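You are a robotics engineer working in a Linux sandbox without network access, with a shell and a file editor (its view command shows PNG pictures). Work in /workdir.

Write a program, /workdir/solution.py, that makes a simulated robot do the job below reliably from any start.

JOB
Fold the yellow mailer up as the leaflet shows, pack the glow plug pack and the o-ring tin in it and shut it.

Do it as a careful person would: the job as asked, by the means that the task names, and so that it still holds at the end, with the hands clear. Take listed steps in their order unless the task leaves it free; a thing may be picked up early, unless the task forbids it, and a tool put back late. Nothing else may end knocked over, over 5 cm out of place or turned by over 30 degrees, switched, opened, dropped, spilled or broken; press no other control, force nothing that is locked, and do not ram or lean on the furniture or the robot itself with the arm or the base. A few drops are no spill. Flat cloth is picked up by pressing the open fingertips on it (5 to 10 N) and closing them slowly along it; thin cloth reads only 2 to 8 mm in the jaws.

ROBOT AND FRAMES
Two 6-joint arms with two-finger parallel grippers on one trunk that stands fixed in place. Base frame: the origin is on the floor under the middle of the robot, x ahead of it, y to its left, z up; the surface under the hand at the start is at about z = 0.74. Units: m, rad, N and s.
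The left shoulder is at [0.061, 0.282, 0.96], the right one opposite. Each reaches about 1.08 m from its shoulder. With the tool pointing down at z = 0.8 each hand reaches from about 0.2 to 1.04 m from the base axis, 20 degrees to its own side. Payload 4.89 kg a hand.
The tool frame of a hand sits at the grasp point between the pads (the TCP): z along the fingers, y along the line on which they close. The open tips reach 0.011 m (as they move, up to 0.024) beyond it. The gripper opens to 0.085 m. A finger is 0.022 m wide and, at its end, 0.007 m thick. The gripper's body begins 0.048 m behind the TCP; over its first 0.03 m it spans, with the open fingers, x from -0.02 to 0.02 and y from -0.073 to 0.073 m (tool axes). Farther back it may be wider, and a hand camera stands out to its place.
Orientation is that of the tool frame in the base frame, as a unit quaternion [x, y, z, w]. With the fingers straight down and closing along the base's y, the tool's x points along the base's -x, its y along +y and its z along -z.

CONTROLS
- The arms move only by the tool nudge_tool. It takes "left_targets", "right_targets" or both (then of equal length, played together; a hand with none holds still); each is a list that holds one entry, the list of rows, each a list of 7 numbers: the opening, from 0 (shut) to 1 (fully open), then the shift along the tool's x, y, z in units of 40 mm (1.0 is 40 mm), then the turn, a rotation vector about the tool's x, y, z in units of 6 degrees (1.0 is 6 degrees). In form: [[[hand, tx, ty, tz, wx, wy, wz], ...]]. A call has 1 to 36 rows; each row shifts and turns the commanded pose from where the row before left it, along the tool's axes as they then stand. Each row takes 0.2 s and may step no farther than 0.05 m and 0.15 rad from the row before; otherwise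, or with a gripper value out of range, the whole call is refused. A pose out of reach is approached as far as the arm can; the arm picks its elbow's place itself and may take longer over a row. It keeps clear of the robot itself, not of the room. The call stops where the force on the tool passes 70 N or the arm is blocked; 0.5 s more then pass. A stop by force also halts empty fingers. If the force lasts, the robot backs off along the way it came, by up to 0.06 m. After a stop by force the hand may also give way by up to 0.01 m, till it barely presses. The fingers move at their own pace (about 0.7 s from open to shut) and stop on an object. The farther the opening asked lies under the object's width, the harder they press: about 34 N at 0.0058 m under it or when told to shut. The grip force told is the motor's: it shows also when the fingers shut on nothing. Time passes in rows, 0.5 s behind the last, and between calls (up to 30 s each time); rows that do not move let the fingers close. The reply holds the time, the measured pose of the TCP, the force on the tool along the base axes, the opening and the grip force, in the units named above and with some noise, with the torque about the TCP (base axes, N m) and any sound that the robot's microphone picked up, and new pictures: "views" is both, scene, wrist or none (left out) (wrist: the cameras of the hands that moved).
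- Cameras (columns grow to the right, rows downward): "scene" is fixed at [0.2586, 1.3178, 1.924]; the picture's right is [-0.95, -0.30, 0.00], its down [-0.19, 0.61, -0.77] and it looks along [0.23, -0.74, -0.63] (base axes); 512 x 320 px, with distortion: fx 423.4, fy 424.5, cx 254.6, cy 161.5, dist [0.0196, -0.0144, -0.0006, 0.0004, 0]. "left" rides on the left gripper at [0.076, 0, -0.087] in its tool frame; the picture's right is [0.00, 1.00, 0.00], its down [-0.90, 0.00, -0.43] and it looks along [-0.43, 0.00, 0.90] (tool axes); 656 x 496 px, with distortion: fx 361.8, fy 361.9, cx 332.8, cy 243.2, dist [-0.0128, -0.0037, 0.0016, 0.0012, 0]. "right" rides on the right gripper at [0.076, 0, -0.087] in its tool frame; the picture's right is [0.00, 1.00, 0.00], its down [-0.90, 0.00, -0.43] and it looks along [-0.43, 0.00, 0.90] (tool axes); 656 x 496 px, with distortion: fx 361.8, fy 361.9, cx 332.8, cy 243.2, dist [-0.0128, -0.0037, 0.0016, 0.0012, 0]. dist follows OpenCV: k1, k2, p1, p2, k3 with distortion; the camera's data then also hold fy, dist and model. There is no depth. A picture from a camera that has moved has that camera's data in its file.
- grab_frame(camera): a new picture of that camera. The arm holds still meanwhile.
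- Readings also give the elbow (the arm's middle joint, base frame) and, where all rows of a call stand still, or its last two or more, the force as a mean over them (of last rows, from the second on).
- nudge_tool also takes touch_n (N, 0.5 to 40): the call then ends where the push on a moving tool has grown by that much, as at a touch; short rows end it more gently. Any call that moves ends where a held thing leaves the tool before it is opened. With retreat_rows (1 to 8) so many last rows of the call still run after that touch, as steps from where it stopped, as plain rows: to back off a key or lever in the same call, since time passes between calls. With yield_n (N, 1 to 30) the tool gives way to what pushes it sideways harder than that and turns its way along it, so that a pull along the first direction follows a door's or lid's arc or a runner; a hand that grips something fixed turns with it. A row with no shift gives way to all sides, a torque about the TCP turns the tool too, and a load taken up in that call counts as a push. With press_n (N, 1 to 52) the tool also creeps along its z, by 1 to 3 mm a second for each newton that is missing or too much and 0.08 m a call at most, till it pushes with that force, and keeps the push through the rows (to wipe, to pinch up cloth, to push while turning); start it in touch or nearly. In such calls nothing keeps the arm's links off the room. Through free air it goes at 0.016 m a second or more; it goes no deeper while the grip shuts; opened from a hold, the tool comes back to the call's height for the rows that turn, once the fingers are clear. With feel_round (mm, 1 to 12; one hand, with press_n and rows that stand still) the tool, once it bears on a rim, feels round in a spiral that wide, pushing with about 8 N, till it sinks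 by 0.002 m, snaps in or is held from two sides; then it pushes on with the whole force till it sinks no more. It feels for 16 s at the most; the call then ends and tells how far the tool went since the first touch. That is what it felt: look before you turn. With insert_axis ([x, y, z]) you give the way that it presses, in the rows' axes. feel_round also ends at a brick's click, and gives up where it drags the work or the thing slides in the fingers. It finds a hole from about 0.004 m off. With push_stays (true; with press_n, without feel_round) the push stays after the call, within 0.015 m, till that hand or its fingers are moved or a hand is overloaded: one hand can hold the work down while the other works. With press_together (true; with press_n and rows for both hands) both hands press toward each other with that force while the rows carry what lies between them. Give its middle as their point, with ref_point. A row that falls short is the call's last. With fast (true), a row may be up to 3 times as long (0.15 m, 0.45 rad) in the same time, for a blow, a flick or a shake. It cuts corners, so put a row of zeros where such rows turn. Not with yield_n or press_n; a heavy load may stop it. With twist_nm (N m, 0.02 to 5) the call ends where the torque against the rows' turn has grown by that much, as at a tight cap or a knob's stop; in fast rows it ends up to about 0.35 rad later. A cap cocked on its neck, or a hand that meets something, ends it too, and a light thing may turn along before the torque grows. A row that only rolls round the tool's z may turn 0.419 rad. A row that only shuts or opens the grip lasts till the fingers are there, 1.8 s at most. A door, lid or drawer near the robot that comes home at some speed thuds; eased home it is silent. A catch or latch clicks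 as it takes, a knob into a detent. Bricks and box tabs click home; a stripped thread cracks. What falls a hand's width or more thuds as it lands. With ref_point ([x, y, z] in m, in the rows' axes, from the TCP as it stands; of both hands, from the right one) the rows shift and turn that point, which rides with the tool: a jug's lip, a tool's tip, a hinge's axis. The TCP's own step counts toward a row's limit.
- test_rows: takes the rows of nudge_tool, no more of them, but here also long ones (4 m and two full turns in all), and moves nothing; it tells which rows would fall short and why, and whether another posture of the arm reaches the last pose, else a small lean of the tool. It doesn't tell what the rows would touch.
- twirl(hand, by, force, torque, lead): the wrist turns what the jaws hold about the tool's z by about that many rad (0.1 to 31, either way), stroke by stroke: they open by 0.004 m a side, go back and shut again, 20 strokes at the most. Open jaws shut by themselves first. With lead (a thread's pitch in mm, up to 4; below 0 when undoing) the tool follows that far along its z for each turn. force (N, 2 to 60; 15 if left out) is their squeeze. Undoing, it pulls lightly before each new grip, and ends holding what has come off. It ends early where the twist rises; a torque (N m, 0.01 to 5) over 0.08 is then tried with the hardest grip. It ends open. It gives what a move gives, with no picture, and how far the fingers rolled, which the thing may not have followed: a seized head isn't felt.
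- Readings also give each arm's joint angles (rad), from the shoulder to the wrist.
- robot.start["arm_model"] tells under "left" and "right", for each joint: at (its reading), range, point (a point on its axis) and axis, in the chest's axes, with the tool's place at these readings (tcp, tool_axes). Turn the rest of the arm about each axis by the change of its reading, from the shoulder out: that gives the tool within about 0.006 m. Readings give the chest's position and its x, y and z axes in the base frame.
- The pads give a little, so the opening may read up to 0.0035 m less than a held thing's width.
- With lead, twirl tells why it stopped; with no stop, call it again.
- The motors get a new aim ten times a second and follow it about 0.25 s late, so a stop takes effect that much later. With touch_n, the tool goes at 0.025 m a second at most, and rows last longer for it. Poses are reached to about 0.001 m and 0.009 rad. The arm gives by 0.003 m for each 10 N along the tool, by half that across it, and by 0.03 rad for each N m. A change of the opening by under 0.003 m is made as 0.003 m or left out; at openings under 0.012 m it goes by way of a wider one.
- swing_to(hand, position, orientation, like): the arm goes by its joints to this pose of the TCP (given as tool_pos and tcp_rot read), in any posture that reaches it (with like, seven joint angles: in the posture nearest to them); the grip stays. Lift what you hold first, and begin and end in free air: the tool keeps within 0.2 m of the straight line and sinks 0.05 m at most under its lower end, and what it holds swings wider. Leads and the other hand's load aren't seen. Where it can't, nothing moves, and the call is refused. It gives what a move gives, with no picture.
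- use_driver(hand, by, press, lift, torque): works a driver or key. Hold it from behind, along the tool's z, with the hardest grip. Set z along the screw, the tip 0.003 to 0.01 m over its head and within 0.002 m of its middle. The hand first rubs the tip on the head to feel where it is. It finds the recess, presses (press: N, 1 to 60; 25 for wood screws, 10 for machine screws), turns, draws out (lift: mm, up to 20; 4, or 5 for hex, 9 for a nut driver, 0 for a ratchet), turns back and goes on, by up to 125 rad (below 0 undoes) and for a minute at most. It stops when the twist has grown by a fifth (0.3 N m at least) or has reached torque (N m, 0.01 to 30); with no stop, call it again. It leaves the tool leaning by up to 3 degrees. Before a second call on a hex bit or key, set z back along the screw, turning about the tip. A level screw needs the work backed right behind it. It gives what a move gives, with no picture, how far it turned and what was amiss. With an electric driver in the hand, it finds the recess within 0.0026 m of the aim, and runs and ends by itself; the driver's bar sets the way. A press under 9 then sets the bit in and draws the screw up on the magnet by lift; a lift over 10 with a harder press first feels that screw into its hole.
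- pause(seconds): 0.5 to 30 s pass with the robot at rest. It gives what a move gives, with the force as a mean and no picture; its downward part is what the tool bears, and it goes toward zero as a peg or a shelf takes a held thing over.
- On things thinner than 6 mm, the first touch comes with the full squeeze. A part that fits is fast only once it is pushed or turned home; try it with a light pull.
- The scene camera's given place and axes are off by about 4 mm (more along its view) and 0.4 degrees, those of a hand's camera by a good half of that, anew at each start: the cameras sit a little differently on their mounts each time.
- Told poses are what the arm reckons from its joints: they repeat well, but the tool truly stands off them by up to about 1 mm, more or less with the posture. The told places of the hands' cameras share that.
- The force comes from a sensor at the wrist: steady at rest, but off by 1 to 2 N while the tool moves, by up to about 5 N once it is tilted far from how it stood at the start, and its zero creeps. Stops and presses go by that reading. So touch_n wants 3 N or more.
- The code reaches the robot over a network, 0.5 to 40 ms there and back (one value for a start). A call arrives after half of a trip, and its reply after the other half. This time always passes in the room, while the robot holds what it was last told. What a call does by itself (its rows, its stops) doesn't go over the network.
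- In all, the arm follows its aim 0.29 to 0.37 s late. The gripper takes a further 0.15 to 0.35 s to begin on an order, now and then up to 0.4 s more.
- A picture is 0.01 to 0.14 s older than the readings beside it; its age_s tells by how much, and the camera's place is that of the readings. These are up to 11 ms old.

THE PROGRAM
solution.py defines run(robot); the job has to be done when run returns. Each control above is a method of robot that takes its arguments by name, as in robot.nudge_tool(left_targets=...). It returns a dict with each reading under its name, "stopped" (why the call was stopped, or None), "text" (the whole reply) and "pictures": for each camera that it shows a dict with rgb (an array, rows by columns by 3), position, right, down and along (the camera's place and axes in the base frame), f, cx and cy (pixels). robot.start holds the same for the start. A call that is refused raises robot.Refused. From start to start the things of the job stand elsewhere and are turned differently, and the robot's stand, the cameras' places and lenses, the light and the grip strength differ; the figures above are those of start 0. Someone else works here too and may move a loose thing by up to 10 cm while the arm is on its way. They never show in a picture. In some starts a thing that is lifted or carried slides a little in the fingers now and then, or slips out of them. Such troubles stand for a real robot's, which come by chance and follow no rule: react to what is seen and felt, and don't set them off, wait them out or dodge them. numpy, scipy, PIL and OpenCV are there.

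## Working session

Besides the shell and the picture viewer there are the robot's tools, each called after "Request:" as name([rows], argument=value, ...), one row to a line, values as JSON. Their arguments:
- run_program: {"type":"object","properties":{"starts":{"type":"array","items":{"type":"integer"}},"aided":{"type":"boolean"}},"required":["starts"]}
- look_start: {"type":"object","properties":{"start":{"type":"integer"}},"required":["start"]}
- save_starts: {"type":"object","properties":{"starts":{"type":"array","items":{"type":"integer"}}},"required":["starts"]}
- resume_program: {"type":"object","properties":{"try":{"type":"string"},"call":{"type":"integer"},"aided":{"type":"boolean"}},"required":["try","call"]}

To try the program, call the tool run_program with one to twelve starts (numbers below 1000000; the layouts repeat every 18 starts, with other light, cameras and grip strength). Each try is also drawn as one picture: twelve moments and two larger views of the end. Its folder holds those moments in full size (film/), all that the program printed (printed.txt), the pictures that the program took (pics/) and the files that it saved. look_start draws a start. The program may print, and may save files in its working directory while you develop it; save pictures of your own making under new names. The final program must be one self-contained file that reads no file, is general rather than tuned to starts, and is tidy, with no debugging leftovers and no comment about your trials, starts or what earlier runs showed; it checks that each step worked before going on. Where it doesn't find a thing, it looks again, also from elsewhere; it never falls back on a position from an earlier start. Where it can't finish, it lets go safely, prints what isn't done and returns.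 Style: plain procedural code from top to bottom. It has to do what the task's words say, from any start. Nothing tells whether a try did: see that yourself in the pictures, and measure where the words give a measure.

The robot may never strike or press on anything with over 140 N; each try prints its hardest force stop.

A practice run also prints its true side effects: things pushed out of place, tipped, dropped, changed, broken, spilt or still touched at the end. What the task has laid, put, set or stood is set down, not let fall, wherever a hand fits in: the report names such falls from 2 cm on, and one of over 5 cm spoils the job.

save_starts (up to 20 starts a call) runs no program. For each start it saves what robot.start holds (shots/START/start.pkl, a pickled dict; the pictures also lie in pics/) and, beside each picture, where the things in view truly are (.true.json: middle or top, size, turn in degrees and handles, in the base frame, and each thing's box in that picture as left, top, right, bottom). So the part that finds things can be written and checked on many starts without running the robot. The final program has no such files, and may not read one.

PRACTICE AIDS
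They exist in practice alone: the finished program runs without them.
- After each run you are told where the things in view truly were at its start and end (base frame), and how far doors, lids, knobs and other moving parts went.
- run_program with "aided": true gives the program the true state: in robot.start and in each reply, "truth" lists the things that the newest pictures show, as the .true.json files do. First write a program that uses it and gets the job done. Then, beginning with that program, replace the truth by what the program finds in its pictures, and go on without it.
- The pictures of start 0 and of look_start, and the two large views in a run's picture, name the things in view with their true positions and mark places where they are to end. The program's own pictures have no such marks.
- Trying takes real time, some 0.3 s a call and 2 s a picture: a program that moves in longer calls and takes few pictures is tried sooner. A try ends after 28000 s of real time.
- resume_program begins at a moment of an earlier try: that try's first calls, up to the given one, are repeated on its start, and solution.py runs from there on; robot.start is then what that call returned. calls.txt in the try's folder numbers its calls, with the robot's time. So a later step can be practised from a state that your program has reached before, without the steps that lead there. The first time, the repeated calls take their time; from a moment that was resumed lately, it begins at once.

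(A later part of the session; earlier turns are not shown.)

```bash
cd /workdir && cat see.py dev.py
```

```text
# ---------------------------------------------------------------- pictures

# What the shut fingers hide in a hand's picture, in focal lengths from its middle.
FINGERS = [(-0.11, 0.04), (0.11, 0.04), (0.19, 0.25), (0.34, 0.25), (1.0, 0.62), (1.0, 1.0),
           (-1.0, 1.0), (-1.0, 0.68), (-0.34, 0.25), (-0.19, 0.25)]

# Maps of the table have cells of this size; GRID holds each cell's x and y in the base frame.
CELL = 2.5
GRID = np.stack(np.meshgrid(np.arange(250, 1250, CELL), np.arange(-750, 750, CELL), indexing='ij'), -1)


def prepare(h, picture):
    """A picture as layers of colour classes, with its camera."""
    rgb = cv2.GaussianBlur(picture['rgb'].astype(np.float32), (0, 0), 0.7)
    log = np.log(rgb + 2)
    red_green, green_blue = log[..., 0] - log[..., 1], log[..., 1] - log[..., 2]
    yellow = np.minimum(green_blue - 1.3 * np.maximum(red_green, 0), 1.0) * np.clip(rgb[..., 1] / 20, 0, 1)
    card = yellow > 0.55
    clear = np.ones(card.shape, np.uint8)
    cv2.fillPoly(clear, [(np.array(FINGERS) * picture['f'] + [picture['cx'], picture['cy']]).astype(np.int32)], 0)
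    return dict(
        pic=picture, rgb=rgb,  #dev
        hand=h, yellow=yellow, card=card, clear=clear, shade=log[..., 1],
        wood=~card & (red_green + green_blue > 0.45) & (red_green > 0.08) & (green_blue > np.maximum(0.2, 0.5 * red_green)),
        red=(red_green > 0.45) & (green_blue < 0.4 * red_green) & (rgb[..., 0] > 45),
        blue=(red_green + green_blue < -0.4) & (rgb[..., 2] > 45),
        at=1000 * np.array(picture['position']),
        axes=np.array([picture['right'], picture['down'], picture['along']], float).T,
        lens=(picture['f'], picture.get('fy', picture['f']), picture['cx'], picture['cy'], *picture.get('dist', [0] * 5)))


def take(*hands):
    return [prepare(h, call('grab_frame', camera=h)['pictures'][h]) for h in hands]


def camera(shot, est):
    """Place and axes of a picture's camera, corrected for how it sits on its mount."""
    mount = np.array([est[shot['hand'], i] for i in range(6)])
    return shot['at'] + shot['axes'] @ mount[:3], shot['axes'] @ turn(mount[3:])


def project(shot, est, points):
    at, axes = camera(shot, est)
    local = (points - at) @ axes
    depth = np.maximum(local[..., 2], 1)
    x, y = np.clip(local[..., 0] / depth, -2, 2), np.clip(local[..., 1] / depth, -2, 2)
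    fx, fy, cx, cy, k1, k2, p1, p2, k3 = shot['lens']
    r2 = x * x + y * y
    bend = 1 + r2 * (k1 + r2 * (k2 + r2 * k3))
    return np.stack([fx * (x * bend + 2 * p1 * x * y + p2 * (r2 + 2 * x * x)) + cx,
                     fy * (y * bend + p1 * (r2 + 2 * y * y) + 2 * p2 * x * y) + cy], -1)


def sample(layer, pixels):
    pixels = pixels.astype(np.float32)
    return cv2.remap(layer.astype(np.float32), pixels[..., 0], pixels[..., 1], cv2.INTER_LINEAR)


def from_above(shot, height, *layers):
    """Layers of a picture as maps of a level plane at this height over the table."""
    pixels = project(shot, S['est'], np.dstack([GRID, np.full(GRID.shape[:2], S['est']['z'] + height)]))
    return [sample(shot[layer], pixels) for layer in layers]


def to_cells(points):
    """Column and row in a map for points (x, y)."""
    return np.round((np.asarray(points)[..., 1::-1] - GRID[0, 0, ::-1]) / CELL).astype(np.int32)


def disc(radius):
    size = 2 * int(radius / CELL) + 1
    return cv2.getStructuringElement(cv2.MORPH_ELLIPSE, (size, size))


def distance_to(mask):
    return CELL * np.minimum(cv2.distanceTransform((mask == 0).astype(np.uint8), cv2.DIST_L2, 5), 1000)


def table_maps(shots):
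    """The shares of the pictures that show card and bare wood in each cell, and where anything was seen."""
    card, wood, seen = np.zeros((3, *GRID.shape[:2]), np.float32)
    for shot in shots:
        is_card, is_wood, clear = from_above(shot, 0, 'card', 'wood', 'clear')
        card, wood, seen = card + is_card * clear, wood + is_wood * clear, seen + clear
    return card / np.maximum(seen, 0.5), wood / np.maximum(seen, 0.5), seen > 0.9


def find_edge(shots):
    """The table's front edge: its x at y = 0 and its direction toward the right. None where it is not seen."""
    card, wood, seen = table_maps(shots)
    top = cv2.morphologyEx((card + wood > 0.5).astype(np.uint8), cv2.MORPH_OPEN, disc(12))
    count, labels, stats, _ = cv2.connectedComponentsWithStats(top)
    if count < 2:
        return None
    first = np.argmax(labels == 1 + np.argmax(stats[1:, cv2.CC_STAT_AREA]), 0)
    column = np.arange(len(first))
    good = (first > 4) & seen[first - 4, column] & (wood[np.minimum(first + 3, len(wood) - 1), column] > 0.5)
    x, y = GRID[first[good], column[good]].T
    if len(x) < 80:
        return None
    slope, offset = siegelslopes(x - CELL / 2, y)
    return (offset, atand(-1, -slope)) if np.sum(np.abs(x - offset - slope * y) < 5) > 60 else None


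def find_item(name, shots, top=17):
    """Middle (x, y) and direction of an item whose top is that high over the table. None where it is not seen."""
    colour, length, breadth = ITEMS[name]
    least, found = 22, None
    for shot in shots:
        tint, card, wood = [layer > 0.5 for layer in from_above(shot, top, colour, 'card', 'wood')]
        away = distance_to(cv2.morphologyEx(tint.astype(np.uint8), cv2.MORPH_OPEN, np.ones((2, 2))))
        around = cv2.blur((card | wood).astype(np.float32), (int(130 / CELL),) * 2)
        # Print and glare hide parts of the colour, so the item is what lies near it and is neither wood nor card.
        for margin in (6, 20, 0.6 * length):
            body = ((away < margin) & ~card & ~wood).astype(np.uint8)
            body = cv2.morphologyEx(cv2.morphologyEx(body, cv2.MORPH_CLOSE, disc(3)), cv2.MORPH_OPEN, disc(8))
            for contour in cv2.findContours(body, cv2.RETR_EXTERNAL, cv2.CHAIN_APPROX_NONE)[0]:
                corners = cv2.boxPoints(cv2.minAreaRect(contour))[:, ::-1] * CELL + GRID[0, 0]
                short, long = sorted((corners[1] - corners[0], corners[2] - corners[1]), key=np.linalg.norm)
                misfit = abs(np.linalg.norm(long) + 1 - length) + abs(np.linalg.norm(short) + 1 - breadth)
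                column, row = to_cells(corners.mean(0))
                if misfit < least and away[row, column] < 20 and around[row, column] > 0.3:
                    least, found = misfit, np.array([*corners.mean(0), atand(long[1], long[0])])
    return found


# ---------------------------------------------------------------- the model of the mailer

def make_panels():
    """For each panel: its parent, a point on its crease, the crease's direction, and its outline in the flat blank."""
    def whole(half):
        return half + [(-x, y) for x, y in half[::-1]]

    panels = {
        'base': (None, (0, 0), (1, 0), whole([(83.3, -51.4), (83.3, 51.4)])),
        'front': ('base', (0, -51.4), (-1, 0), whole([(0.1, -100), (7.4, -103), (10.5, -110.5), (80, -110.5), (80, -51.4)])),
        'back': ('base', (0, 51.4), (1, 0), whole([(80, 51.4), (80, 110.8)])),
        'lid': ('back', (0, 110.8), (1, 0), whole([(72, 110.8), (72, 210)])),
        'flap': ('lid', (0, 210), (1, 0), whole([(67.5, 210), (67.5, 245), (65, 254), (58.5, 260.5), (49.5, 263)]))}
    ear = [(80, 54.5), (127.5, 54.5), (127.5, 92.5), (103, 107), (80, 108.5)]
    wing = [(72, 113.5), (80, 114), (92, 119.5), (103.5, 131), (121, 155), (121, 187), (72, 204)]
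    for side in (-1, 1):
        for name, parent, crease, outline in (
                ('front ear', 'front', 80, [(x, -y) for x, y in ear]),
                ('back ear', 'back', 80, ear),
                ('wing', 'lid', 72, wing),
                ('wall', 'base', 83.3, [(83.3, -52.8), (142.3, -52.8), (142.3, 52.8), (83.3, 52.8)]),
                ('top', ('wall', side), 142.3, [(142.3, -48.5), (149.2, -48.5), (149.2, 48.5), (142.3, 48.5)]),
                ('inner', ('top', side), 149.2, [(149.2, -48.5), (206.5, -45.5), (206.5, 45.5), (149.2, 48.5)])):
            panels[name, side] = (parent, (side * crease, 0), (0, -side), [(side * x, y) for x, y in outline])
    return panels


def make_rim():
    """Points every few mm along all outlines, the way out of the panel at each, and that panel's number."""
    points, outward, owner = [], [], []
    for number, panel in enumerate(PANELS.values()):
        outline = np.array(panel[3], np.float32)
        sense = np.sign(cv2.contourArea(outline, True))
        for a, b in zip(outline, np.roll(outline, -1, 0)):
            length = np.linalg.norm(b - a)
            for along in np.arange(4, length - 3, 5):
                points.append([*(a + (b - a) * along / length), 0])
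                outward.append([sense * (b[1] - a[1]) / length, sense * (a[0] - b[0]) / length, 0])
                owner.append(number)
    return np.array(points, float), np.array(outward, float), np.array(owner)


PANELS = make_panels()
RIM, OUTWARD, OWNER = make_rim()
MOUNTS = {(h, i): 2 if i < 3 else 0.25 for h in HANDS for i in range(6)}


def first_estimate():
    """An estimate holds the mailer's pose, each crease's angle, the cameras' mounts and how far blur widens an outline."""
    return {**dict.fromkeys([*PANELS, *MOUNTS, 'x', 'y', 'yaw', 'blur'], 0.0), 'z': TABLE}


def placed(est):
    """The turn and shift that take each panel from the flat blank to its place in the base frame."""
    places = {}
    for name, (parent, point, direction, _) in PANELS.items():
        if parent is None:
            places[name] = turn([0, 0, est['yaw']]), np.array([est['x'], est['y'], est['z'] + 1.4])
        else:
            axes, offset = places[parent]
            fold, point = turn(np.array([*direction, 0]) * est[name]), np.array([*point, 0])
            places[name] = axes @ fold, offset + axes @ (point - fold @ point)
    return places


def rim_in_base(places, points, owner):
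    axes, offset = [np.array(part)[owner] for part in zip(*places.values())]
    return np.einsum('nij,nj->ni', axes, points) + offset


def outline_matches(shot, est, span):
    """Rim points on the model's silhouette, each with the place within span pixels where the yellow ends in the picture."""
    places = placed(est)
    faces = np.array([1.4 * np.sign((shot['at'] - offset) @ axes[:, 2]) for axes, offset in places.values()])
    mask = np.zeros(shot['card'].shape, np.uint8)
    for panel, face, (axes, offset) in zip(PANELS.values(), faces, places.values()):
        corners = project(shot, est, np.array([(x, y, face) for x, y in panel[3]]) @ axes.T + offset)
        cv2.fillPoly(mask, [np.round(16 * corners).astype(np.int32)], 1, shift=4)
    mask = cv2.morphologyEx(mask, cv2.MORPH_CLOSE, np.ones((3, 3)))

    points = RIM + faces[OWNER, None] * UP
    pixel, outer, along = [project(shot, est, rim_in_base(places, points + step, OWNER))
                           for step in (0, OUTWARD, np.cross(UP, OUTWARD))]
    normal = (along - pixel)[:, ::-1] * [1, -1]
    normal *= (np.sign(np.sum(normal * (outer - pixel), 1)) / np.maximum(np.linalg.norm(normal, axis=1), 1e-9))[:, None]

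    def across(layer, steps):
        return sample(layer, pixel[:, None] + normal[:, None] * np.array(steps, float)[:, None])

    on_rim = (across(mask, (2.5, 4, 6)).max(1) < 0.1) & (across(mask, (-2, -4)).min(1) > 0.9)
    on_rim &= across(shot['clear'], (-span - 2, 0, span + 2)).min(1) > 0.9
    steps = np.arange(-span - 2, span + 2.1, 0.5)
    yellow = across(shot['yellow'], steps)
    fall, steps = (yellow[:, :-6] - yellow[:, 6:]) * (yellow[:, :-6] > 0.5), steps[3:-3]
    peak = np.argmax(fall * (1 - 0.3 * np.abs(steps) / span), 1)
    height = fall[np.arange(len(peak)), peak]
    weight = np.clip(fall - 0.5 * height[:, None], 0, None) * (np.abs(steps - steps[peak, None]) < 2.1)
    goal = pixel + normal * ((weight * steps).sum(1) / np.maximum(weight.sum(1), 1e-6))[:, None]
    chosen = on_rim & (height > 0.2)
    return points[chosen], OWNER[chosen], normal[chosen], goal[chosen], on_rim.sum()


def fit(shots, est, spread, spans=(14, 8, 4, 3)):
    """Fit the values named in spread to the outlines, each held to its old value by that much.

    Gives the new estimate and the share of the outline that agrees with it.
    """
    names, sigma = list(spread), np.array(list(spread.values()), float)
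    old = np.array([est[name] for name in names], float)

    def with_values(values):
        return {**est, **dict(zip(names, values))}

    def errors(values, matches):
        trial = with_values(values)
        places = placed(trial)
        return trial['blur'] + np.concatenate([np.sum((project(shot, trial, rim_in_base(places, points, owner)) - goal) * normal, 1)
                                               for shot, (points, owner, normal, goal, _) in zip(shots, matches)])

    values = old
    for span in spans:
        matches = [outline_matches(shot, with_values(values), span) for shot in shots]
        error = errors(values, matches)
        slopes = np.array([errors(values + 0.05 * unit, matches) - error for unit in np.eye(len(names))]).T / 0.05
        change = np.zeros(len(names))
        for _ in range(6):
            weighted = slopes.T * 0.25 / (1 + ((error + slopes @ change) / (span / 5)) ** 2)
            change = np.linalg.solve(weighted @ slopes + np.diag(sigma ** -2), (old - values) / sigma ** 2 - weighted @ error)
        values = values + change
    return with_values(values), np.sum(np.abs(error + slopes @ change) < 1.6) / max(sum(match[4] for match in matches), 60)


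def mismatch(shot, est):
    """How badly the model explains a picture: yellow where it has none or the reverse, and uneven shade within a panel."""
    card, clear, shade = shot['card'][::2, ::2], shot['clear'][::2, ::2] > 0, shot['shade'][::2, ::2]
    at, view = camera(shot, est)
    fx, fy, cx, cy = shot['lens'][:4]
    labels, nearness = np.zeros(card.shape, np.uint8), np.zeros(card.shape)
    for label, (name, (axes, offset)) in enumerate(placed(est).items(), 1):
        mask = np.zeros_like(labels)
        corners = project(shot, est, np.array(PANELS[name][3]) @ axes[:, :2].T + offset)
        cv2.fillPoly(mask, [np.round(8 * corners).astype(np.int32)], 1, shift=4)
        v, u = np.nonzero(mask)
        plane = axes[:, 2] @ view / ((offset - at) @ axes[:, 2] + 1e-6)
        near = plane[0] * (2 * u - cx) / fx + plane[1] * (2 * v - cy) / fy + plane[2]
        shown = near > nearness[v, u]
        labels[v[shown], u[shown]], nearness[v[shown], u[shown]] = label, near[shown]
    inside = (labels > 0) & card & clear
    owner, shade = labels[inside], shade[inside]
    means = np.bincount(owner, shade, 1) / np.maximum(np.bincount(owner, minlength=1), 1)
    return np.sum(((labels > 0) != card) & clear) + 0.8 * np.minimum(((shade - means[owner]) / 0.45) ** 2, 1).sum()


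def scan(shots, est, name, values):
    """The estimate with one value changed to what explains the pictures best."""
    step = values[1] - values[0]
    for _ in range(2):
        best = min(values, key=lambda value: sum(mismatch(shot, {**est, name: value}) for shot in shots))
        values = best + step * np.array([0, -0.25, 0.25, -0.5, 0.5])
    return {**est, name: best}


def find_blank(shots):
    """The estimate for the flat blank, wherever it lies. None where it is not seen."""
    card, _, seen = table_maps(shots)
    evidence = cv2.resize((2 * card - 1) * seen, None, fx=0.5, fy=0.5, interpolation=cv2.INTER_AREA).astype(np.float32)
    half = int(280 / (2 * CELL))
    evidence = cv2.copyMakeBorder(evidence, half, half, half, half, cv2.BORDER_CONSTANT)
    best, rough = 0.45, None
    for yaw in range(-180, 180, 4):
        shape = np.zeros((2 * half + 1, 2 * half + 1), np.uint8)
        for panel in PANELS.values():
            cells = (np.array(panel[3]) @ turn([0, 0, yaw])[:2, :2].T)[:, ::-1] / (2 * CELL) + half
            cv2.fillPoly(shape, [np.round(cells).astype(np.int32)], 1)
        pattern = (2.0 * shape - cv2.dilate(shape, disc(8))).astype(np.float32)
        _, score, _, (column, row) = cv2.minMaxLoc(cv2.matchTemplate(evidence, pattern / np.abs(pattern).sum(), cv2.TM_CCORR))
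        if score > best:
            x, y = GRID[2 * row, 2 * column] + CELL / 2
            best, rough = score, dict(x=x, y=y, yaw=yaw)
    if rough is None:
        return None
    est, agree = fit(shots, {**S['est'], **rough}, dict(x=30, y=30, yaw=10))
    return est if agree > 0.3 else None


def measure(shots, est, parts):
    """Fit the mailer, starting from an estimate that is about right but for the angles of these parts."""
    spread = dict(x=20, y=20, yaw=8, lid=3, flap=3, front=4, back=5)
    spread.update({name: 4 for name in PANELS if name[0] in ('wing', 'front ear', 'back ear')})
    if max(est['wall', -1], est['wall', 1]) > 84:
        spread.update(front=0.7, back=0.7)
    est, agree = fit(shots, est, spread)
    for _ in range(2):
        before = est
        for name in parts:
            est = scan(shots, est, name, np.arange(-6, 101 if name in ('lid', 'back') else 127, 6.0))
        est, agree = fit(shots, est, {name: sigma for name, sigma in spread.items() if name not in parts})
        if all(abs(est[name] - before[name]) < 8 for name in parts):
            break
    return est, agree


# ---- development aids
np.set_printoptions(suppress=True, precision=1)
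NAMES = {'front wall': 'front', 'back wall': 'back', 'lid': 'lid', 'tuck flap': 'flap'}
for sd, n in ((-1, 'left'), (1, 'right')):
    NAMES.update({f'{n} front ear': ('front ear', sd), f'{n} back ear': ('back ear', sd), f'{n} lid wing': ('wing', sd),
                  f'{n} outer wall': ('wall', sd), f'{n} wall top': ('top', sd), f'{n} inner wall': ('inner', sd)})


def note(st):
    S['calls'] = S.get('calls', 0) + 1
    if st.get('truth'):
        S['T'] = {t['name'].replace('yellow mailer ', ''): t for t in st['truth']}
        S['ALL'] = {**S.get('ALL', {}), **S['T']}
    if st.get('stopped') and 'as was asked' not in st['stopped']: say('stopped:', st['stopped'][:90])
    if st.get('heard'): say('heard', st['heard'])


def say(*a):
    with open('log.txt', 'a') as f: print(f"[{S.get('calls', 0)}]", *a, file=f)


def short(k):
    return k if isinstance(k, str) else 'lr'[k[1] > 0] + ''.join(w[0] for w in k[0].split()) + k[0][1] * (k[0][0] == 'w')


def show(tag, *hs):
    T = S.get('T', {})
    say(tag, *[f"{h[0]}:{np.round(where(h)[:3]).astype(int)} F{force(h)} w{width(h):.1f}" for h in hs],
        *[f"{short(k)}={T[n]['now']:.0f}" for n, k in NAMES.items() if n in T and 1.5 < abs(T[n]['now']) and abs(T[n]['now'] - 90) > 3])


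def keep(tag, shots):
    import pickle
    S['kept'] = S.get('kept', 0) + 1
    small = [dict(hand=s['hand'], pic={**s['pic'], 'rgb': cv2.imencode('.png', s['pic']['rgb'])[1]}) for s in shots]
    pickle.dump(dict(tag=tag, shots=small, truth=S.get('ALL', {}), est=S['est'], call=S['calls']), open(f"k{S['kept']:02d}_{tag.replace(' ', '_')}.pkl", 'wb'))


def compare(tag, parts=()):
    A, e = S.get('ALL', {}), S['est']
    m = A.get('yellow mailer')
    true = {k: A[n]['now'] for n, k in NAMES.items() if n in A}
    say(f"{tag} {e['x']:.0f} {e['y']:.0f} {e['yaw']:.0f}", *[f"{short(k)}={e[k]:.0f}/{true.get(k, -1):.0f}" for k in parts],
        np.array([e['x'] - 1000 * m['centre'][0], e['y'] - 1000 * m['centre'][1], wrap(e['yaw'] - m['yaw']), e['z'] - 740]) if m else '')
```

```bash
cd /workdir && cat ops.py
```

```text
# ---------------------------------------------------------------- looking

# Places to look from: over the whole table (robot's frame), and at the mailer (about its middle). All for the right hand.
OVERVIEWS = ([230, 640, 420, 0, 0, 8, 0], [230, 640, 420, 0, 0, -12, 0], [420, 680, 380, 0, -8, 0, 0], [150, 560, 420, 0, 0, 12, 0])
CLOSE_VIEWS = ([190, -70, 250, 0, 38, -13, 0], [170, -60, 340, 0, 26, -8, 0], [230, -10, 300, 0, 35, 0, 0])
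TURNED_VIEWS = ([130, 60, 280, 85, 5, 0, 0], [190, 40, 280, -85, 25, 0, 0])


def search(what, find, least=1):
    """Look over the table from one place after another until find makes something of the pictures."""
    robot_frame()
    shots = []
    for count, way in enumerate(OVERVIEWS, 1):
        both(way)
        shots += take(*HANDS)
        found = find(shots) if count >= least else None
        if found is not None:
            return found, shots
    keep('lost', shots)  #dev
    raise Failed(f'the {what} was not found')


def search_item(name):
    return search(name, lambda shots: find_item(name, shots))[0]


def calibrate():
    """Find how the cameras sit on the hands from the flat blank, seen from six sides."""
    for needed in (0.75, 0.65, 0.45):
        set_frame(S['est']['x'], S['est']['y'], -90)
        shots = []
        for way in (*TURNED_VIEWS, CLOSE_VIEWS[0]):
            both(way)
            shots += take(*HANDS)
        est, agree = fit(shots, S['est'], dict(x=30, y=30, yaw=10, z=1, blur=0.5) | MOUNTS, spans=(14, 8, 5, 3, 3))
        keep('calibrate', shots)  #dev
        if agree > needed:
            S['est'] = est
            compare(f'calibrated {agree:.2f}')  #dev
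            return
        say('calibration failed', agree)  #dev
        S['est'], _ = search('mailer', find_blank)
    raise Failed('the blank does not look as it should')


def look(*parts):
    """Measure where the mailer stands and how far these parts are folded. Leaves the work frame on the mailer."""
    for way in CLOSE_VIEWS:
        set_frame(S['est']['x'], S['est']['y'], -90 + np.clip(wrap(S['est']['yaw'] + 90), -20, 20))
        both(way)
        shots = take(*HANDS)
        keep('look', shots)  #dev
        est, agree = measure(shots, S['est'], parts)
        if agree < 0.6:
            say('wide look', agree)  #dev
            rough = S['est']
            for scale in (3, 1, 0.5):
                for name, step in (('x', 6), ('y', 6), ('yaw', 2)):
                    rough = scan(shots, rough, name, rough[name] + scale * step * np.arange(-7, 8))
            for names in (parts, [name for name in PANELS if name != 'base']):
                if agree < 0.6:
                    est, agree = max((est, agree), measure(shots, rough, names), key=lambda result: result[1])
        if agree > 0.5:
            S['est'] = est
            mailer_frame()
            compare(f'look {agree:.2f}', parts)  #dev
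            return
    if S['est']['front'] > 20:
        raise Failed('the mailer does not look as it should')
    S['est'].update(dict.fromkeys(PANELS, 0.0))
    S['est'], _ = search('mailer', find_blank)
    mailer_frame()


# ---------------------------------------------------------------- the items

def holds_item(h):
    return S['reply'][h + '_gripper_force'] > 3 and width(h) > S['gap'][h] + 0.7


def pick_up(name):
    """Take an item by its middle and lift it just off the table. Gives the side of the hand that holds it."""
    place = S['items'].pop(name, None)
    if place is None:
        place = search_item(name)
    robot_frame()
    side = -1 if place[1] > 0 else 1
    h, (_, length, breadth) = hand(side), ITEMS[name]

    def over(z, gap=85):
        x, y, direction = in_frame(place)
        roll = 0 if length == breadth else aim(h)[3] + wrap(2 * (direction + 90 - aim(h)[3])) / 2
        return [x, y, z, roll if abs(roll) < 110 else wrap(roll + 180), 0, 0, gap]

    go(h, over(max(aim(h)[2], 280)))
    for z in (190, 60, 60, 60):
        go(h, over(z))
        shots = take(h)
        keep('item', shots)  #dev
        before, place = place, find_item(name, shots)
        if place is None:
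            raise Slip(f'the {name} is no longer there')
        if z == 60 and np.linalg.norm(place[:2] - before[:2]) < 8:
            break
    go(h, over(35, breadth + 26))
    go(h, over(7, breadth + 26), touch_n=6)
    go(h, *[over(7, breadth + 5)] * 3, *[over(7, breadth - 3)] * 4)
    say(name, place, f'grip {width(h):.1f}', S['reply'][h + '_gripper_force'])  #dev
    if not holds_item(h) or width(h) > breadth + 4:
        raise Slip(f'the jaws missed the {name}')
    S['carrying'] = True
    shift(h, (0, 0, 9), step=3)
    return side


def carry(h, *ways):
    go(h, *ways, step=25)
    if not holds_item(h):
        raise Slip('the item slipped out of the jaws')


def lower_item(h, z):
    """Go down to that height, or until something bears the item or the hand."""
    try:
        shift(h, (0, 0, z - aim(h)[2]), step=6, touch_n=3)
    except Slip:
        pass


def release_item(h, margin):
    S['carrying'] = False
    stand(h, S['gap'][h] + margin, 4)


def set_aside(name, spot):
    h = hand(pick_up(name))
    carry(h, [*in_frame([*spot, 0])[:2], *aim(h)[2:]])
    lower_item(h, 6)
    release_item(h, 22)
    S['items'][name] = np.array([*spot, aim(h)[3]])
    shift(h, (0, 0, 290))


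def turning_place(yaw):
    """Where the blank is turned: near the table's edge, but farther in while its lid hangs over."""
    return S['edge'] + 85 + 40 * max(sind(yaw), 0), 0, yaw


def clear_table():
    """Set the items aside that lie where the blank and the hands will go."""
    for _ in range(8):
        S['est'], shots = search('mailer', find_blank, least=2)
        keep('table', shots)  #dev
        compare('table')  #dev
        _, wood, _ = table_maps(shots)
        busy = (np.abs(GRID[..., 1]) < 300).astype(np.uint8)
        start = np.array([S['est']['x'], S['est']['y']])
        for x, y in np.linspace(start, turning_place(S['est']['yaw'])[:2], 8):
            for panel, (axes, offset) in zip(PANELS.values(), placed({**S['est'], 'x': x, 'y': y}).values()):
                cv2.fillPoly(busy, [to_cells(np.array(panel[3]) @ axes[:2, :2].T + offset[:2])], 1)
        room = distance_to(busy)
        all_clear = True
        for name, (_, length, breadth) in ITEMS.items():
            place = find_item(name, shots)
            S['items'][name] = place = search_item(name) if place is None else place
            radius = length / 2 + 4
            column, row = to_cells(place)
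            if room[row, column] > radius:
                continue
            all_clear = False
            bare = cv2.medianBlur((wood > 0.3).astype(np.uint8), 7)
            cv2.circle(bare, (int(column), int(row)), int((radius + 15) / CELL), 1, -1)
            good = (room > radius + 18) & (distance_to(bare == 0) > radius + 12) & (GRID[..., 1] * place[1] > 0)
            good &= (GRID[..., 0] > S['edge'] + radius + 30) & (GRID[..., 0] < S['edge'] + 330) & (np.linalg.norm(GRID, axis=2) < 980)
            if not good.any():
                raise Failed(f'there is no room to set the {name} aside')
            try:
                set_aside(name, GRID[good][np.argmin(np.linalg.norm(GRID[good] - place[:2], axis=1))])
            except Slip as slip:
                say('slip', slip)  #dev
                withdraw()
                break
        if all_clear:
            return
    raise Failed('the items could not be set aside')


def lay_in(name, spot, top):
    """Carry an item into the box and let it go over that spot, where its top will be that high."""
    side = pick_up(name)
    mailer_frame()
    h = hand(side)
    x, _, z, roll, _, _, gap = aim(h)
    # The hand leans forward to clear the upright lid; the pack's length runs across the box.
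    roll, lean = (0, -4) if name == 'o-ring tin' else (90 if roll > 0 else -90, -7)
    low, high = [side * 200, -10, z, roll, 0, 0, gap], [side * 200, -30, 88, roll, 0, lean, gap]
    above = [[spot[0], -30, 88, roll, 0, lean, gap], [*spot, 85, roll, 0, lean, gap]]
    carry(h, [side * max(abs(x), 220), -10, *aim(h)[2:]], low)
    carry(h, high, *above)
    lower_item(h, top - 11)
    show('down', h)  #dev
    if where(h)[2] > top + 8:
        carry(h, *above[::-1], high, moved(low, (0, 0, 15)))
        lower_item(h, 6)
        raise Slip(f'the {name} did not go into the box')
    release_item(h, 10)
    go(h, [*spot, 100, roll, 0, lean, gap + 10], [spot[0], -50, 130, roll, 0, lean, gap + 10], [side * 150, -70, 230, roll / 2, side * 15, lean, 0])


def item_in_box(name, top):
    """Where an item lies in the box, seen from above, as (X, Y, direction). None where it is not there."""
    for side, roll in ((-1, 0), (1, 90)):
        h = hand(side)
        mailer_frame()
        go(h, [0, -30, 240, roll, 0, -5, 85], [-roll / 2, -10 - roll / 4, 150, roll, 0, -8, 85])
        shots = take(h)
        keep('inside', shots)  #dev
        place = find_item(name, shots, top)
        go(h, [0, -40, 240, roll, 0, -5, 0], mirror(side, CLOSE_VIEWS[0]))
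        say(name, 'inside', None if place is None else in_frame(place))  #dev
        if place is not None and np.all(np.abs(in_frame(place)[:2]) < [70, 45]):
            return in_frame(place)
    return None


def slide_item(place, spot, top):
    """Move an item that lies in the box under a light press of the fingertips."""
    ways = [[x, y, top + 3, 0, 0, -8, 0] for x, y in np.linspace(place[:2], spot, 6)]
    go('left', moved(ways[0], (0, -25, 200)), moved(ways[0], (0, 0, 60)))
    go('left', ways[0], touch_n=6)
    go('left', *[ways[0]] * 4, *ways, press_n=5)
    lift_off('left')
    shift('left', (0, -30, 170))


def pack(name, spot, top, leeway):
    """Get an item to lie in the box within leeway (X, Y) of a spot. Gives where it lies."""
    place = None
    for _ in range(6):
        try:
            if place is None:
                lay_in(name, spot, top)
            else:
                slide_item(place, spot, top)
        except Slip as slip:
            say('slip', slip)  #dev
            withdraw()
        look()
        place = item_in_box(name, top)
        if place is not None and np.all(np.abs(place[:2] - spot) < leeway):
            return place
    raise Failed(f'the {name} is not in the box')


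# ---------------------------------------------------------------- bringing the blank to the table's edge

def drag(*poses):
    """Slide and turn the blank through these poses (x, y, yaw) under two hands that press on it."""
    robot_frame()
    path = np.array([[S['est'][key] for key in ('x', 'y', 'yaw')], *poses], float)
    middle = (path[0, 2] + path[-1, 2]) / 2

    def ways(*poses, z=7):
        return {hand(side): [[-y + side * 92 * cosd(yaw - middle), x + side * 92 * sind(yaw - middle), z, yaw - middle, 0, 0, 0]
                             for x, y, yaw in poses] for side in (-1, 1)}

    move(ways(path[0], z=250))
    move(ways(path[0], z=30))
    move(ways(path[0]), touch_n=10)
    move(ways(*[path[0]] * 5), press_n=10)
    steps = [pose for a, b in zip(path, path[1:])
             for pose in np.linspace(a, b, int(max(np.linalg.norm(b[:2] - a[:2]) / 12, abs(b[2] - a[2]) / 4)) + 3)[1:]]
    move(ways(*steps), press_n=10)
    move({h: [moved(aim(h), (0, 0, 30)), moved(aim(h), (0, 0, 240))] for h in HANDS})
    settle(*HANDS)


def position_blank(slack):
    """Bring the blank square to the table's front edge, so that its front wall hangs over."""
    x = S['edge'] + 58
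    for _ in range(14):
        est = S['est']
        off = wrap(S['square'] - est['yaw'])
        if abs(off) < slack / 2 and abs(est['x'] - x) < slack and abs(est['y']) < 4 * slack:
            mailer_frame()
            return
        try:
            if abs(off) < 30:
                drag((x, 0, est['yaw'] + off))
            else:
                drag(turning_place(est['yaw']), turning_place(est['yaw'] + np.clip(off, -70, 70)))
        except Slip as slip:
            say('slip', slip)  #dev
            withdraw()
        if est['back'] < 20:
            S['est'], _ = search('mailer', find_blank)
            compare('dragged')  #dev
        else:
            est.update(x=x, y=0, yaw=S['square'])
            look('back')
    raise Failed('the blank could not be brought to the edge of the table')


# ---------------------------------------------------------------- the front and back walls

def on_wall(end, x, angle, roll, lean_x, lean_y):
    """Fingertips on the outer face of the front (end -1) or back (+1) wall, which is raised by that angle."""
    normal = np.array([0, -end * sind(angle), cosd(angle)])
    point = np.array([x, end * (51.4 + 50 * cosd(angle)), 1.4 + 50 * sind(angle)])
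    return touching(point - 1.4 * normal, normal, roll, lean_x, lean_y)


def set_crease(end, way):
    """Push a wall on past upright until its ears meet the flat side walls, and let the crease set."""
    for angle in np.arange(132, 156, 2.5):
        go('right', way(angle), way(angle))
        if force('right') @ [0, end * sind(angle), -cosd(angle)] > 6:
            break
    call('pause', seconds=6)
    show(f'crease {angle}', 'right')  #dev


def raise_back_wall():
    def under_flap(angle):
        return np.array([45, 51.4 + 185 * cosd(angle), 185 * sind(angle), 0, 58, 0, 0])

    def way(angle):
        return on_wall(1, 15, angle, 90, 10, np.interp(angle, [60, 95, 130], [50, 35, 5]))

    def on_lid(x, angle, radius, lean_x, lean_y):
        return moved(on_wall(1, x, angle, 90, lean_x, lean_y), (radius - 50) * np.array([0, cosd(angle), sind(angle)]))

    flat = S['est']['back'] < 20
    if flat:
        position_blank(9)
    first = 7 if flat else min(S['est']['back'] - 13, 60)
    go('right', moved(under_flap(first), (110, 0, 80)), moved(under_flap(first), (70, 0, 0)))
    if flat:
        # Pressing the overhanging front wall down rocks the lid's end up, so that a finger gets under it.
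        go('left', [-30, -95, 60, -90, 0, 0, 0], [-30, -95, 6, -90, 0, 0, 0])
        shift('left', (0, 1, -16), step=3)
    go('right', under_flap(first), step=15)
    if flat:
        shift('left', (0, -1, 16), step=3)
    press_on('left', (-35, -22, 3), -40, -28, -46, 30, approach=40)
    go('right', *[under_flap(angle) for angle in np.linspace(first + 3, 100, 16)])
    go('right', on_lid(35, 100, 185, 15, 30), on_lid(25, 97, 120, 10, 33), way(95), step=15)
    go('right', way(105), way(115), way(125), step=6)
    set_crease(1, way)
    go('right', *[way(angle) for angle in (120, 105, 95, 85, 70, 60)], step=6)
    go('right', [30, 140, 60, 90, 10, 45, 0], [220, 130, 120, 90, 0, 0, 0])
    lift_off('left')
    go('left', [-80, -80, 110, -30, -30, -15, 0])
    S['est']['back'] = 78


def raise_front_wall():
    def way(angle):
        return on_wall(-1, 25, angle, np.interp(angle, [70, 125], [20, 0]), 20, np.interp(angle, [60, 120], [-30, -5]))

    if S['est']['front'] < 20:
        position_blank(14)
    go('right', [220, -100, 120, 0, 10, 0, 0], [25, -150, 40, 20, 20, -30, 0], [25, -130, -25, 20, 20, -30, 0])
    press_on('left', (-35, 15, 3), -10, -35, -8, 35, approach=70)
    go('right', [25, -100, -12, 20, 20, -30, 0], *[way(angle) for angle in range(20, 131, 10)], step=6)
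    set_crease(-1, way)
    go('right', *[way(angle) for angle in (115, 100, 85, 70, 60)], step=8)
    go('right', [25, -120, 100, 0, 10, 0, 0], [200, -100, 110, 0, 30, 0, 0])
    lift_off('left')
    go('left', [-60, -10, 110, -10, -30, -8, 0])
    S['est']['front'] = 82


# ---------------------------------------------------------------- ears and wings

def swing_in(side, end, crease, z, sweep):
    """Fold an ear or wing about its upright crease, far enough past square that it springs back to square.

    The sweep lists its angles with the finger's distance from the crease.
    """
    def way(angle, radius):
        normal = np.array([-sind(angle), -end * cosd(angle), 0])
        point = np.array([crease + radius * cosd(angle), end * (51.7 - radius * sind(angle)), z])
        return mirror(side, touching(point - 1.4 * normal, normal, 0, 50, 0))

    h, path = hand(side), [way(*stage) for stage in sweep]
    behind = moved(path[0], (0, end * 24, 0))
    go(h, moved(behind, (side * 70, 0, 45)), behind)
    go(h, *path, step=6)
    call('pause', seconds=5.5)
    show('swung', h)  #dev
    go(h, *path[-2:3:-1], step=8)
    go(h, mirror(side, [125, end * 21, z + 16, 0, 50, 0, 0]), mirror(side, [185, end * 21, z + 50, 0, 50, 0, 0]))


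def fold_ears(side):
    def on_front(y, z, gap):
        return mirror(side, [-42 - 0.36 * (z - 22), y, z, -90, -20, 0, gap])

    holder = hand(-side)
    pinch(holder, on_front(-55, 85, 45), on_front(-55, 22, 45), on_front(-51.4, 22, 0), 2.8)
    shift(holder, (0, 0, -1.5))
    for end, name in ((1, ('back ear', side)), (-1, ('front ear', side))):
        if S['est'][name] < EAR_FOLDED:
            swing_in(side, end, 80, 26, ((0, 36), (20, 36), (40, 36), (60, 36), (80, 36), (105, 28), (120, 32), (135, 37), (148, 38)))
            S['est'][name] = 83
    go(holder, on_front(-51.4, 22, 0), *[on_front(-54, 22, 45)] * 5)
    go(holder, on_front(-54, 110, 45))


def on_flap(side, angle, gap, up=0):
    """The pose of this side's hand on the tuck flap, which is bent forward by that angle while the lid stands upright."""
    axes = turn([angle, 0, 0]) @ turn([0, side * 20, 0]) @ attitude(side * 90, 0, 0)
    tip = np.array([0, 52, 160]) + turn([angle, 0, 0]) @ [side * 0.36 * up, 0, 12 + up]
    return S['origin'] + S['axes'] @ (tip - axes[:, 2] * finger_reach(gap)), S['axes'] @ axes, gap


def grip_flap(side):
    angle = max(S['est']['flap'], 0) if S['est']['flap'] > 10 else 0
    pinch(hand(side), *[to_way(*on_flap(side, angle, gap, up)) for gap, up in ((50, 65), (50, 0), (0, 0))], 2.8)
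    return angle


def fold_wing(side):
    grip_flap(-side)
    swing_in(side, 1, 72, 132, ((0, 40), (20, 40), (40, 40), (60, 40), (80, 40), (105, 32), (120, 36), (135, 39), (150, 40)))
    let_go(hand(-side), 50, 70)
    S['est']['wing', side] = 88


# ---------------------------------------------------------------- the side walls

def astride(side, inner, outer, z):
    """Jaws that straddle this side's wall, with their pads at these distances from the box's middle."""
    return mirror(side, [(inner + outer) / 2, 3, z, 0, 0, -13, outer - inner])


def grip_back_ear(side):
    """Hold the box by the back ear of this side, and stand the back wall upright with it."""
    def way(angle, up, gap, x):
        inboard = 24 + 0.36 * up
        return mirror(side, [x, 51.4 - inboard * sind(angle) + (16 + up) * cosd(angle),
                             1.4 + inboard * cosd(angle) + (16 + up) * sind(angle), 0, 0, 70 - angle, gap])

    h, angle = hand(side), S['est']['back']
    pinch(h, way(angle, 70, 34, 83), way(angle, 0, 34, 83), way(angle, 0, 0, 80), 2.8)
    go(h, *[way(upright, 0, 0, 80) for upright in np.linspace(angle, 88, 5)])
    shift(h, (0, 0, -5), step=2)


def grip_side_wall(side):
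    h = hand(side)
    pinch(h, astride(side, 62, 98, 80), astride(side, 62, 98, 22), astride(side, 80, 80, 22), 9.6)
    shift(h, (0, 0, -3))


def rock(side, angle):
    """With the other side's hand, tip the box about its far bottom edge so that this side rises."""
    h = hand(-side)
    position, axes = S['told'][h]
    pivot = S['origin'] + S['axes'] @ [-side * 83, 0, 0]
    turns = [turn(S['axes'][:, 1] * -side * angle * part) for part in np.linspace(0.2, 1, 5)]
    play({h: [(pivot + tip @ (position - pivot), tip @ axes, S['gap'][h]) for tip in turns]})


def roll_side_wall(side):
    """Raise a side wall and roll its inner half over the ears, down between the open jaws."""
    def rising(angle):
        normal = np.array([-sind(angle), 0, cosd(angle)])
        point = np.array([83.3 + radius * cosd(angle), -8, 1.4 + radius * sind(angle)])
        return mirror(side, touching(point - 1.4 * normal, normal, 0, np.interp(angle, [20, 90], [45, 15]), np.interp(angle, [20, 60], [0, -13])))

    def rolling(angle):
        normal = np.array([-cosd(angle), 0, -sind(angle)])
        point = np.array([83.3 - 6.9 * sind(angle / 2) - 38 * sind(angle), -8, 60.4 + 6.9 * cosd(angle / 2) + 38 * cosd(angle)])
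        return mirror(side, touching(point - 1.4 * normal, normal, 0, np.interp(angle, [0, 60], [15, 0]), -13, np.interp(angle, [20, 70], [0, 55])))

    h, est = hand(side), S['est']
    # A wall that has been rolled before stays curled and does not reach as far.
    radius = np.interp(est['top', side] + est['inner', side], [40, 110], [105, 75])
    go(h, mirror(side, [240, 0, 100, 0, 45, 0, 0]), mirror(side, [240, 0, 11, 0, 45, 0, 0]))
    rock(side, 8)
    go(h, mirror(side, [195, 0, 11, 0, 45, 0, 0]), step=10)
    rock(side, -8)
    go(h, *[rising(angle) for angle in range(15, 91, 5)], step=12)
    go(h, *[rolling(angle) for angle in range(10, 81, 10)], step=5)
    show('over', h)  #dev
    go(h, *[astride(side, *stage) for stage in ((46, 101, 66), (46, 101, 50), (46, 87, 45), (48, 86, 20), (58, 85.5, 18))], step=4)


def latch_side_wall(side, depth):
    """With the jaws astride the wall: pinch its halves together, draw them down and press on its top."""
    h = hand(side)
    go(h, *[astride(side, inner, 85, 18) for inner in (62, 66, 70, 74, 77, 77, 77, 77)])
    show('pinch', h)  #dev
    go(h, astride(side, 77, 85, 9), step=1.5)
    let_go(h, 36, 60)
    go(h, *[astride(side, 80, 80, 76)] * 4, astride(side, 80, 80, 66))
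    go(h, astride(side, 80, 80, 64 - depth), step=1.5)
    show('pressed', h)  #dev
    go(h, astride(side, 80, 80, 90))


def fold_side_wall(side):
    h, holder, est = hand(side), hand(-side), S['est']
    second = est['wall', -side] > WALL_LOCKED
    if second:
        grip_side_wall(-side)
    else:
        grip_back_ear(-side)
    clicks = S['clicks']
    roll_side_wall(side)
    latch_side_wall(side, 5.5)
    for depth in (8, 11):
        if S['clicks'] == clicks:
            go(h, *[astride(side, 52, 92, 80)] * 3, astride(side, 52, 92, 18), step=8)
            latch_side_wall(side, depth)
    if second:
        # The finished box is set back from the table's edge.
        back = max(S['edge'] + 110 - est['x'], 0)
        shift(holder, S['axes'].T @ [back, 0, 0], step=10)
        est['x'] += back
    let_go(holder, 36)
    est.update({'front': 89, 'back': 89.5, ('wall', side): 90, ('top', side): 88, ('inner', side): 92,
                ('front ear', side): 90, ('back ear', side): 90})


# ---------------------------------------------------------------- the lid

def hold_box():
    press_on('right', (83, -34, 62), 0, 57, 0, 18, approach=30)


def bend_flap():
    start = grip_flap(-1)
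    hold_box()
    play({'left': [on_flap(-1, angle, 0) for angle in np.linspace(start, 86, 18)[1:]]})
    call('pause', seconds=5)
    show('bent', 'left', 'right')  #dev
    play({'left': [on_flap(-1, angle, 0) for angle in range(80, 49, -5)]})
    let_go('left', 40, 70)
    lift_off('right')
    S['est']['flap'] = 48


def on_lid(lid, radius, out=1.4):
    """A point on the outer face of the lid, which has come down by that angle."""
    return np.array([0, 51.4 - radius * sind(lid) + out * cosd(lid), 60.8 + radius * cosd(lid) + out * sind(lid)])


def finger_at(which, point, lean, gap):
    """The left hand with the tip of its front (-1) or rear (+1) finger at a point."""
    return np.array([*(point - which * gap / 2 * np.array([0, cosd(lean), -sind(lean)])), -90, 0, lean, gap])


def shut_lid():
    """Squeeze the flap toward the lid between the open fingers, lead it in behind the front wall and press the lid home."""
    def front_finger(lid, flap, radius, gap):
        angle = lid + flap
        point = on_lid(lid, 99.2, 0) + [0, -radius * sind(angle) + 1.4 * cosd(angle), radius * cosd(angle) + 1.4 * sind(angle)]
        return finger_at(-1, point, 32.5 - lid, gap)

    def rear_finger(lid, lean, gap):
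        return finger_at(1, on_lid(lid, 65), lean, gap)

    lid, flap = max(S['est']['lid'], 0), S['est']['flap']
    if lid < 64:
        hold_box()
        first = front_finger(lid, flap, 44, 64)
        go('left', [0, -10, 270, -90, 0, -10, 64], moved(first, (0, 15, 50)), moved(first, (0, 0, 10)))
        go('left', *[front_finger(lid, angle, 44, 64) for angle in np.linspace(flap, 95, 6)], step=5)
        go('left', front_finger(lid, 105, 42, 58), front_finger(lid, 112, 38, 48), *[front_finger(lid, 115, 34, 39)] * 3, step=3)
        show('squeezed', 'left', 'right')  #dev
        go('left', *[front_finger(angle, 115, 34, 39) for angle in np.linspace(lid, max(lid, 26), 6)], step=5)
        show('lid', 'left', 'right')  #dev
        # The holding hand leaves before the wing comes down past it.
        shift('right', (50, 0, 40), step=15)
        settle('right')
        go('left', *[front_finger(angle, 115, 34, 39) for angle in np.linspace(max(lid, 26), 65, 9)], step=5)
        show('lid', 'left')  #dev
        go('left', rear_finger(66, -26, 45), rear_finger(68, -18, 55), rear_finger(72, -14, 60), step=4)
    else:
        go('left', moved(rear_finger(lid, -10, 60), (0, 0, 90)), moved(rear_finger(lid, -10, 60), (0, 0, 6)))
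    go('left', *[rear_finger(angle, -10, 60) for angle in np.linspace(max(lid, 74), 92, 9)], step=4)
    call('pause', seconds=4)
    show('shut', 'left')  #dev
    shift('left', (0, 0, 90), step=15)
    S['est'].update(lid=90, flap=90)
```

```bash
cd /workdir && cat main.py
```

```text
# ---------------------------------------------------------------- the job

# The least angles at which a part counts as folded.
WALL_RAISED, EAR_FOLDED, WALL_LOCKED, WING_FOLDED, FLAP_BENT, LID_SHUT = 66, 64, 84, 76, 36, 86.5


def fold(what, action, least, *parts, also=()):
    """Do a step until these parts are seen folded at least that far. The parts in also are measured when it has failed."""
    for _ in range(4):
        try:
            action()
        except Slip as slip:
            say('slip', slip)  #dev
            withdraw()
        look(*parts)
        if all(S['est'][name] >= least for name in parts):
            return
        if also:
            look(*parts, *also)
    raise Failed(f'{what} did not stay folded')


def find_table():
    (S['edge'], S['square']), shots = search('edge of the table', find_edge, least=2)
    S['est'] = find_blank(shots) or search('mailer', find_blank)[0]
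    keep('edge', shots)  #dev
    calibrate()
    S['edge'], S['square'] = find_edge(shots) or (S['edge'], S['square'])
    say('edge', round(S['edge'], 1), round(S['square'], 1))  #dev


def run(robot):
    S.update(robot=robot, reply=robot.start, est=first_estimate(), items={}, clicks=0, carrying=False)
    S.update(told={h: measured(h) for h in HANDS}, gap={h: float(np.clip(width(h), 0, 85)) for h in HANDS})
    left_to_do = ['folding the mailer up', 'packing the glow plug pack', 'packing the o-ring tin', 'shutting the mailer']
    try:
        find_table()
        clear_table()
        position_blank(6)
        calibrate()

        fold('the back wall', raise_back_wall, WALL_RAISED, 'back')
        fold('the front wall', raise_front_wall, WALL_RAISED, 'front')
        for side in (1, -1):
            fold('an ear', lambda: fold_ears(side), EAR_FOLDED, ('back ear', side), ('front ear', side))
        for side in (-1, 1):
            fold('a side wall', lambda: fold_side_wall(side), WALL_LOCKED, ('wall', side), also=[('top', side), ('inner', side), 'back'])
        left_to_do.pop(0)

        place = pack('glow plug pack', (0, -10), 20, (8, 12))
        left_to_do.pop(0)
        pack('o-ring tin', (place[0], place[1] + 2), 37, (25, 14))
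        left_to_do.pop(0)

        for side in (-1, 1):
            fold('a wing of the lid', lambda: fold_wing(side), WING_FOLDED, ('wing', side))
        fold('the tuck flap', bend_flap, FLAP_BENT, 'flap')
        fold('the lid', shut_lid, LID_SHUT, 'lid', also=['flap'])
        print('The mailer is folded, packed and shut.')
    except (Failed, Slip, robot.Refused) as trouble:
        withdraw()
        print(f'Stopped: {trouble}. Not done: {", ".join(left_to_do)}.')
```

```bash
cd /workdir && ls runs | tail -8 && cat runs/030_start2/log.txt | cut -c1-220 && cat runs/030_start2/printed.txt && ls runs/030_start2 && nproc
```

```text
024_start16
025_start16
026_start16
027_start16
028_start13
029_start13
030_start15
030_start2
[15] calibrated 0.96 775 -42 -28 [ 0.7 -0.1  0.3 -0.5]
[15] edge 498.8 -90.0
[21] table 775 -42 -28 [ 1.1  0.2  0.3 -0.5]
[29] glow plug pack [842.5 276.2   0. ] grip 41.8 11.1
[42] o-ring tin [ 585.  -307.5    0. ] grip 53.3 19.5
[53] table 775 -42 -28 [ 1.5 -0.3  0.3 -0.5]
[62] dragged 592 -18 -78 [ 1.6 -0.3 -0.1 -0.5]
[71] dragged 563 -2 -88 [ 1.1 -0.1  0.4 -0.5]
[80] dragged 558 -1 -89 [ 0.6 -0.  -0.1 -0.5]
[89] calibrated 0.93 558 -0 -89 [ 1.1  0.7 -0.2 -0.6]
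[106] crease 142.0 r:[ 5 21 36] F[1.  4.1 4. ] w0.0 back=136 lid=-5 lbe=-3 rbe=-3
[113] look 0.90 557 1 -88 back=78/78 [ 0.7  0.8 -0.2 -0.6]
[124] crease 142.0 r:[ 19 -23  36] F[ 0.  -2.3  5.6] w0.0 front=137 back=78 lfe=-5 rfe=-5
[131] look 0.91 560 1 -86 front=80/81 [ 1.1  0.7 -0.5 -0.6]
[139] swung r:[54 19 21] F[ 2.  -0.6  0.3] w0.0 back=72 rbe=136
[144] swung r:[ 53 -19  21] F[2.  0.5 0.5] w0.0 back=72 rfe=146 rbe=79
[151] look 0.91 561 2 -86 rbe=78/79 rfe=81/85 [ 1.1  0.8 -0.3 -0.6]
[159] swung l:[-52  20  22] F[ 0.7 -0.6 -0.4] w0.0 back=73 lbe=136 rfe=85 rbe=79
[164] swung l:[-52 -19  22] F[ 0.5 -0.  -0.2] w0.0 back=72 lfe=145 lbe=79 rfe=85 rbe=79
[171] look 0.90 562 -1 -87 lbe=81/79 lfe=82/85 [ 0.5 -0.2  0.4 -0.6]
[183] over l:[-75   3  77] F[0.4 0.8 3. ] w55.4 lt=60 li=12 rfe=85
[185] pinch l:[-79   3  19] F[6.  2.3 0.2] w9.7 lt=70 li=110 rfe=85
[191] pressed l:[-80   3  65] F[-1.  -2.  13.5] w0.0 lt=77 li=102 rfe=85
[194] pinch l:[-80   4  18] F[ 5.4  1.1 -0.3] w9.4 lt=75 li=105 rfe=85
[200] heard click
[200] pressed l:[-79   3  65] F[ 0.5 -3.3 19.5] w0.0 lt=81 li=98 rfe=85
[207] look 0.86 564 -2 -87 lwa=92/90 [ 1.5  0.  -0.4 -0.6]
[218] over r:[75  3 77] F[-0.2 -0.5  1.7] w55.1 lt=81 li=99 rt=63 ri=12
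[220] pinch r:[81  3 18] F[-3.1 -0.2  1.3] w9.7 lt=81 li=99 rt=75 ri=105
[221] heard click
[226] pressed r:[79  3 64] F[ 0.1 -4.9 12.5] w0.0 lt=81 li=99
[234] look 0.80 608 -2 -87 rwa=88/90 [ 1.1  0.6 -0.5 -0.6]
[242] glow plug pack [827.5 378.8   0. ] grip 41.8 10.5
[246] down l:[  0 -10  17] F[ 0.1 -0.2 -1.7] w41.8 lt=80 li=99
[251] look 0.86 606 -2 -88 [ 1.6  1.3  0.1 -0.6]
[254] glow plug pack inside [  1.7 -11.5 180.3]
[262] o-ring tin [ 582.5 -346.2   45. ] grip 52.9 20.1
[266] down r:[ 1 -8 27] F[ 0.2 -0.2 -0.2] w52.9 lt=80 li=99
[271] look 0.85 606 -2 -88 [ 1.7  1.5 -0.2 -0.6]
[274] o-ring tin inside [ -0.6  -9.4 178.2]
[281] swung l:[-43  20 128] F[ 0.9 -0.9 -0.2] w0.0 lwi=149 lt=80 li=99
[289] look 0.79 607 -1 -88 lwi=90/87 [ 1.5  0.8 -0.5 -0.6]
[296] swung r:[ 43  19 128] F[ 2.5 -1.3  0.4] w0.0 lt=80 rwi=148
[304] look 0.78 607 0 -89 rwi=87/87 [ 0.9  1.3 -0.8 -0.6]
[313] bent l:[  1  39 162] F[ 2.4 -1.7  0.5] w2.9 r:[ 72 -33  68] F[-1.2  0.9 18.7] w0.0 lid=2 flap=84 lt=80 rwi=87
[321] look 0.72 610 -2 -89 flap=51/48 [ 1.8  0.5 -0.4 -0.6]
[327] squeezed l:[  0  36 136] F[-0.8 -2.3  2.6] w40.0 r:[ 71 -34  68] F[ 1.4 -2.6 17.1] w0.0 flap=113 lt=80 rwi=87
[328] lid l:[  0   4 122] F[1.2 1.1 1.9] w40.3 r:[ 71 -34  68] F[ 1.6 -2.8 17. ] w0.0 lid=21 flap=115 lt=80 rwi=87
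[330] lid l:[  0 -24  79] F[ 0.5 -1.9  2.5] w39.6 lid=62 flap=115 lt=80 li=99
[333] shut l:[  0 -43  55] F[ 1.4 -0.7  2. ] w60.8 lt=80 li=99
[337] look 0.74 610 -2 -89 lid=88/90 [ 0.8  0.1 -0.1 -0.6]
The mailer is folded, packed and shut.
calls.txt
film
film.png
k01_edge.pkl
k02_calibrate.pkl
k03_table.pkl
k04_item.pkl
k05_item.pkl
k06_item.pkl
k07_item.pkl
k08_table.pkl
k09_calibrate.pkl
k10_look.pkl
k11_look.pkl
k12_look.pkl
k13_look.pkl
k14_look.pkl
k15_look.pkl
k16_item.pkl
k17_item.pkl
k18_look.pkl
k19_inside.pkl
k20_item.pkl
k21_item.pkl
k22_look.pkl
k23_inside.pkl
k24_look.pkl
k25_look.pkl
k26_look.pkl
k27_look.pkl
log.txt
pics
printed.txt
solution.py
2
```

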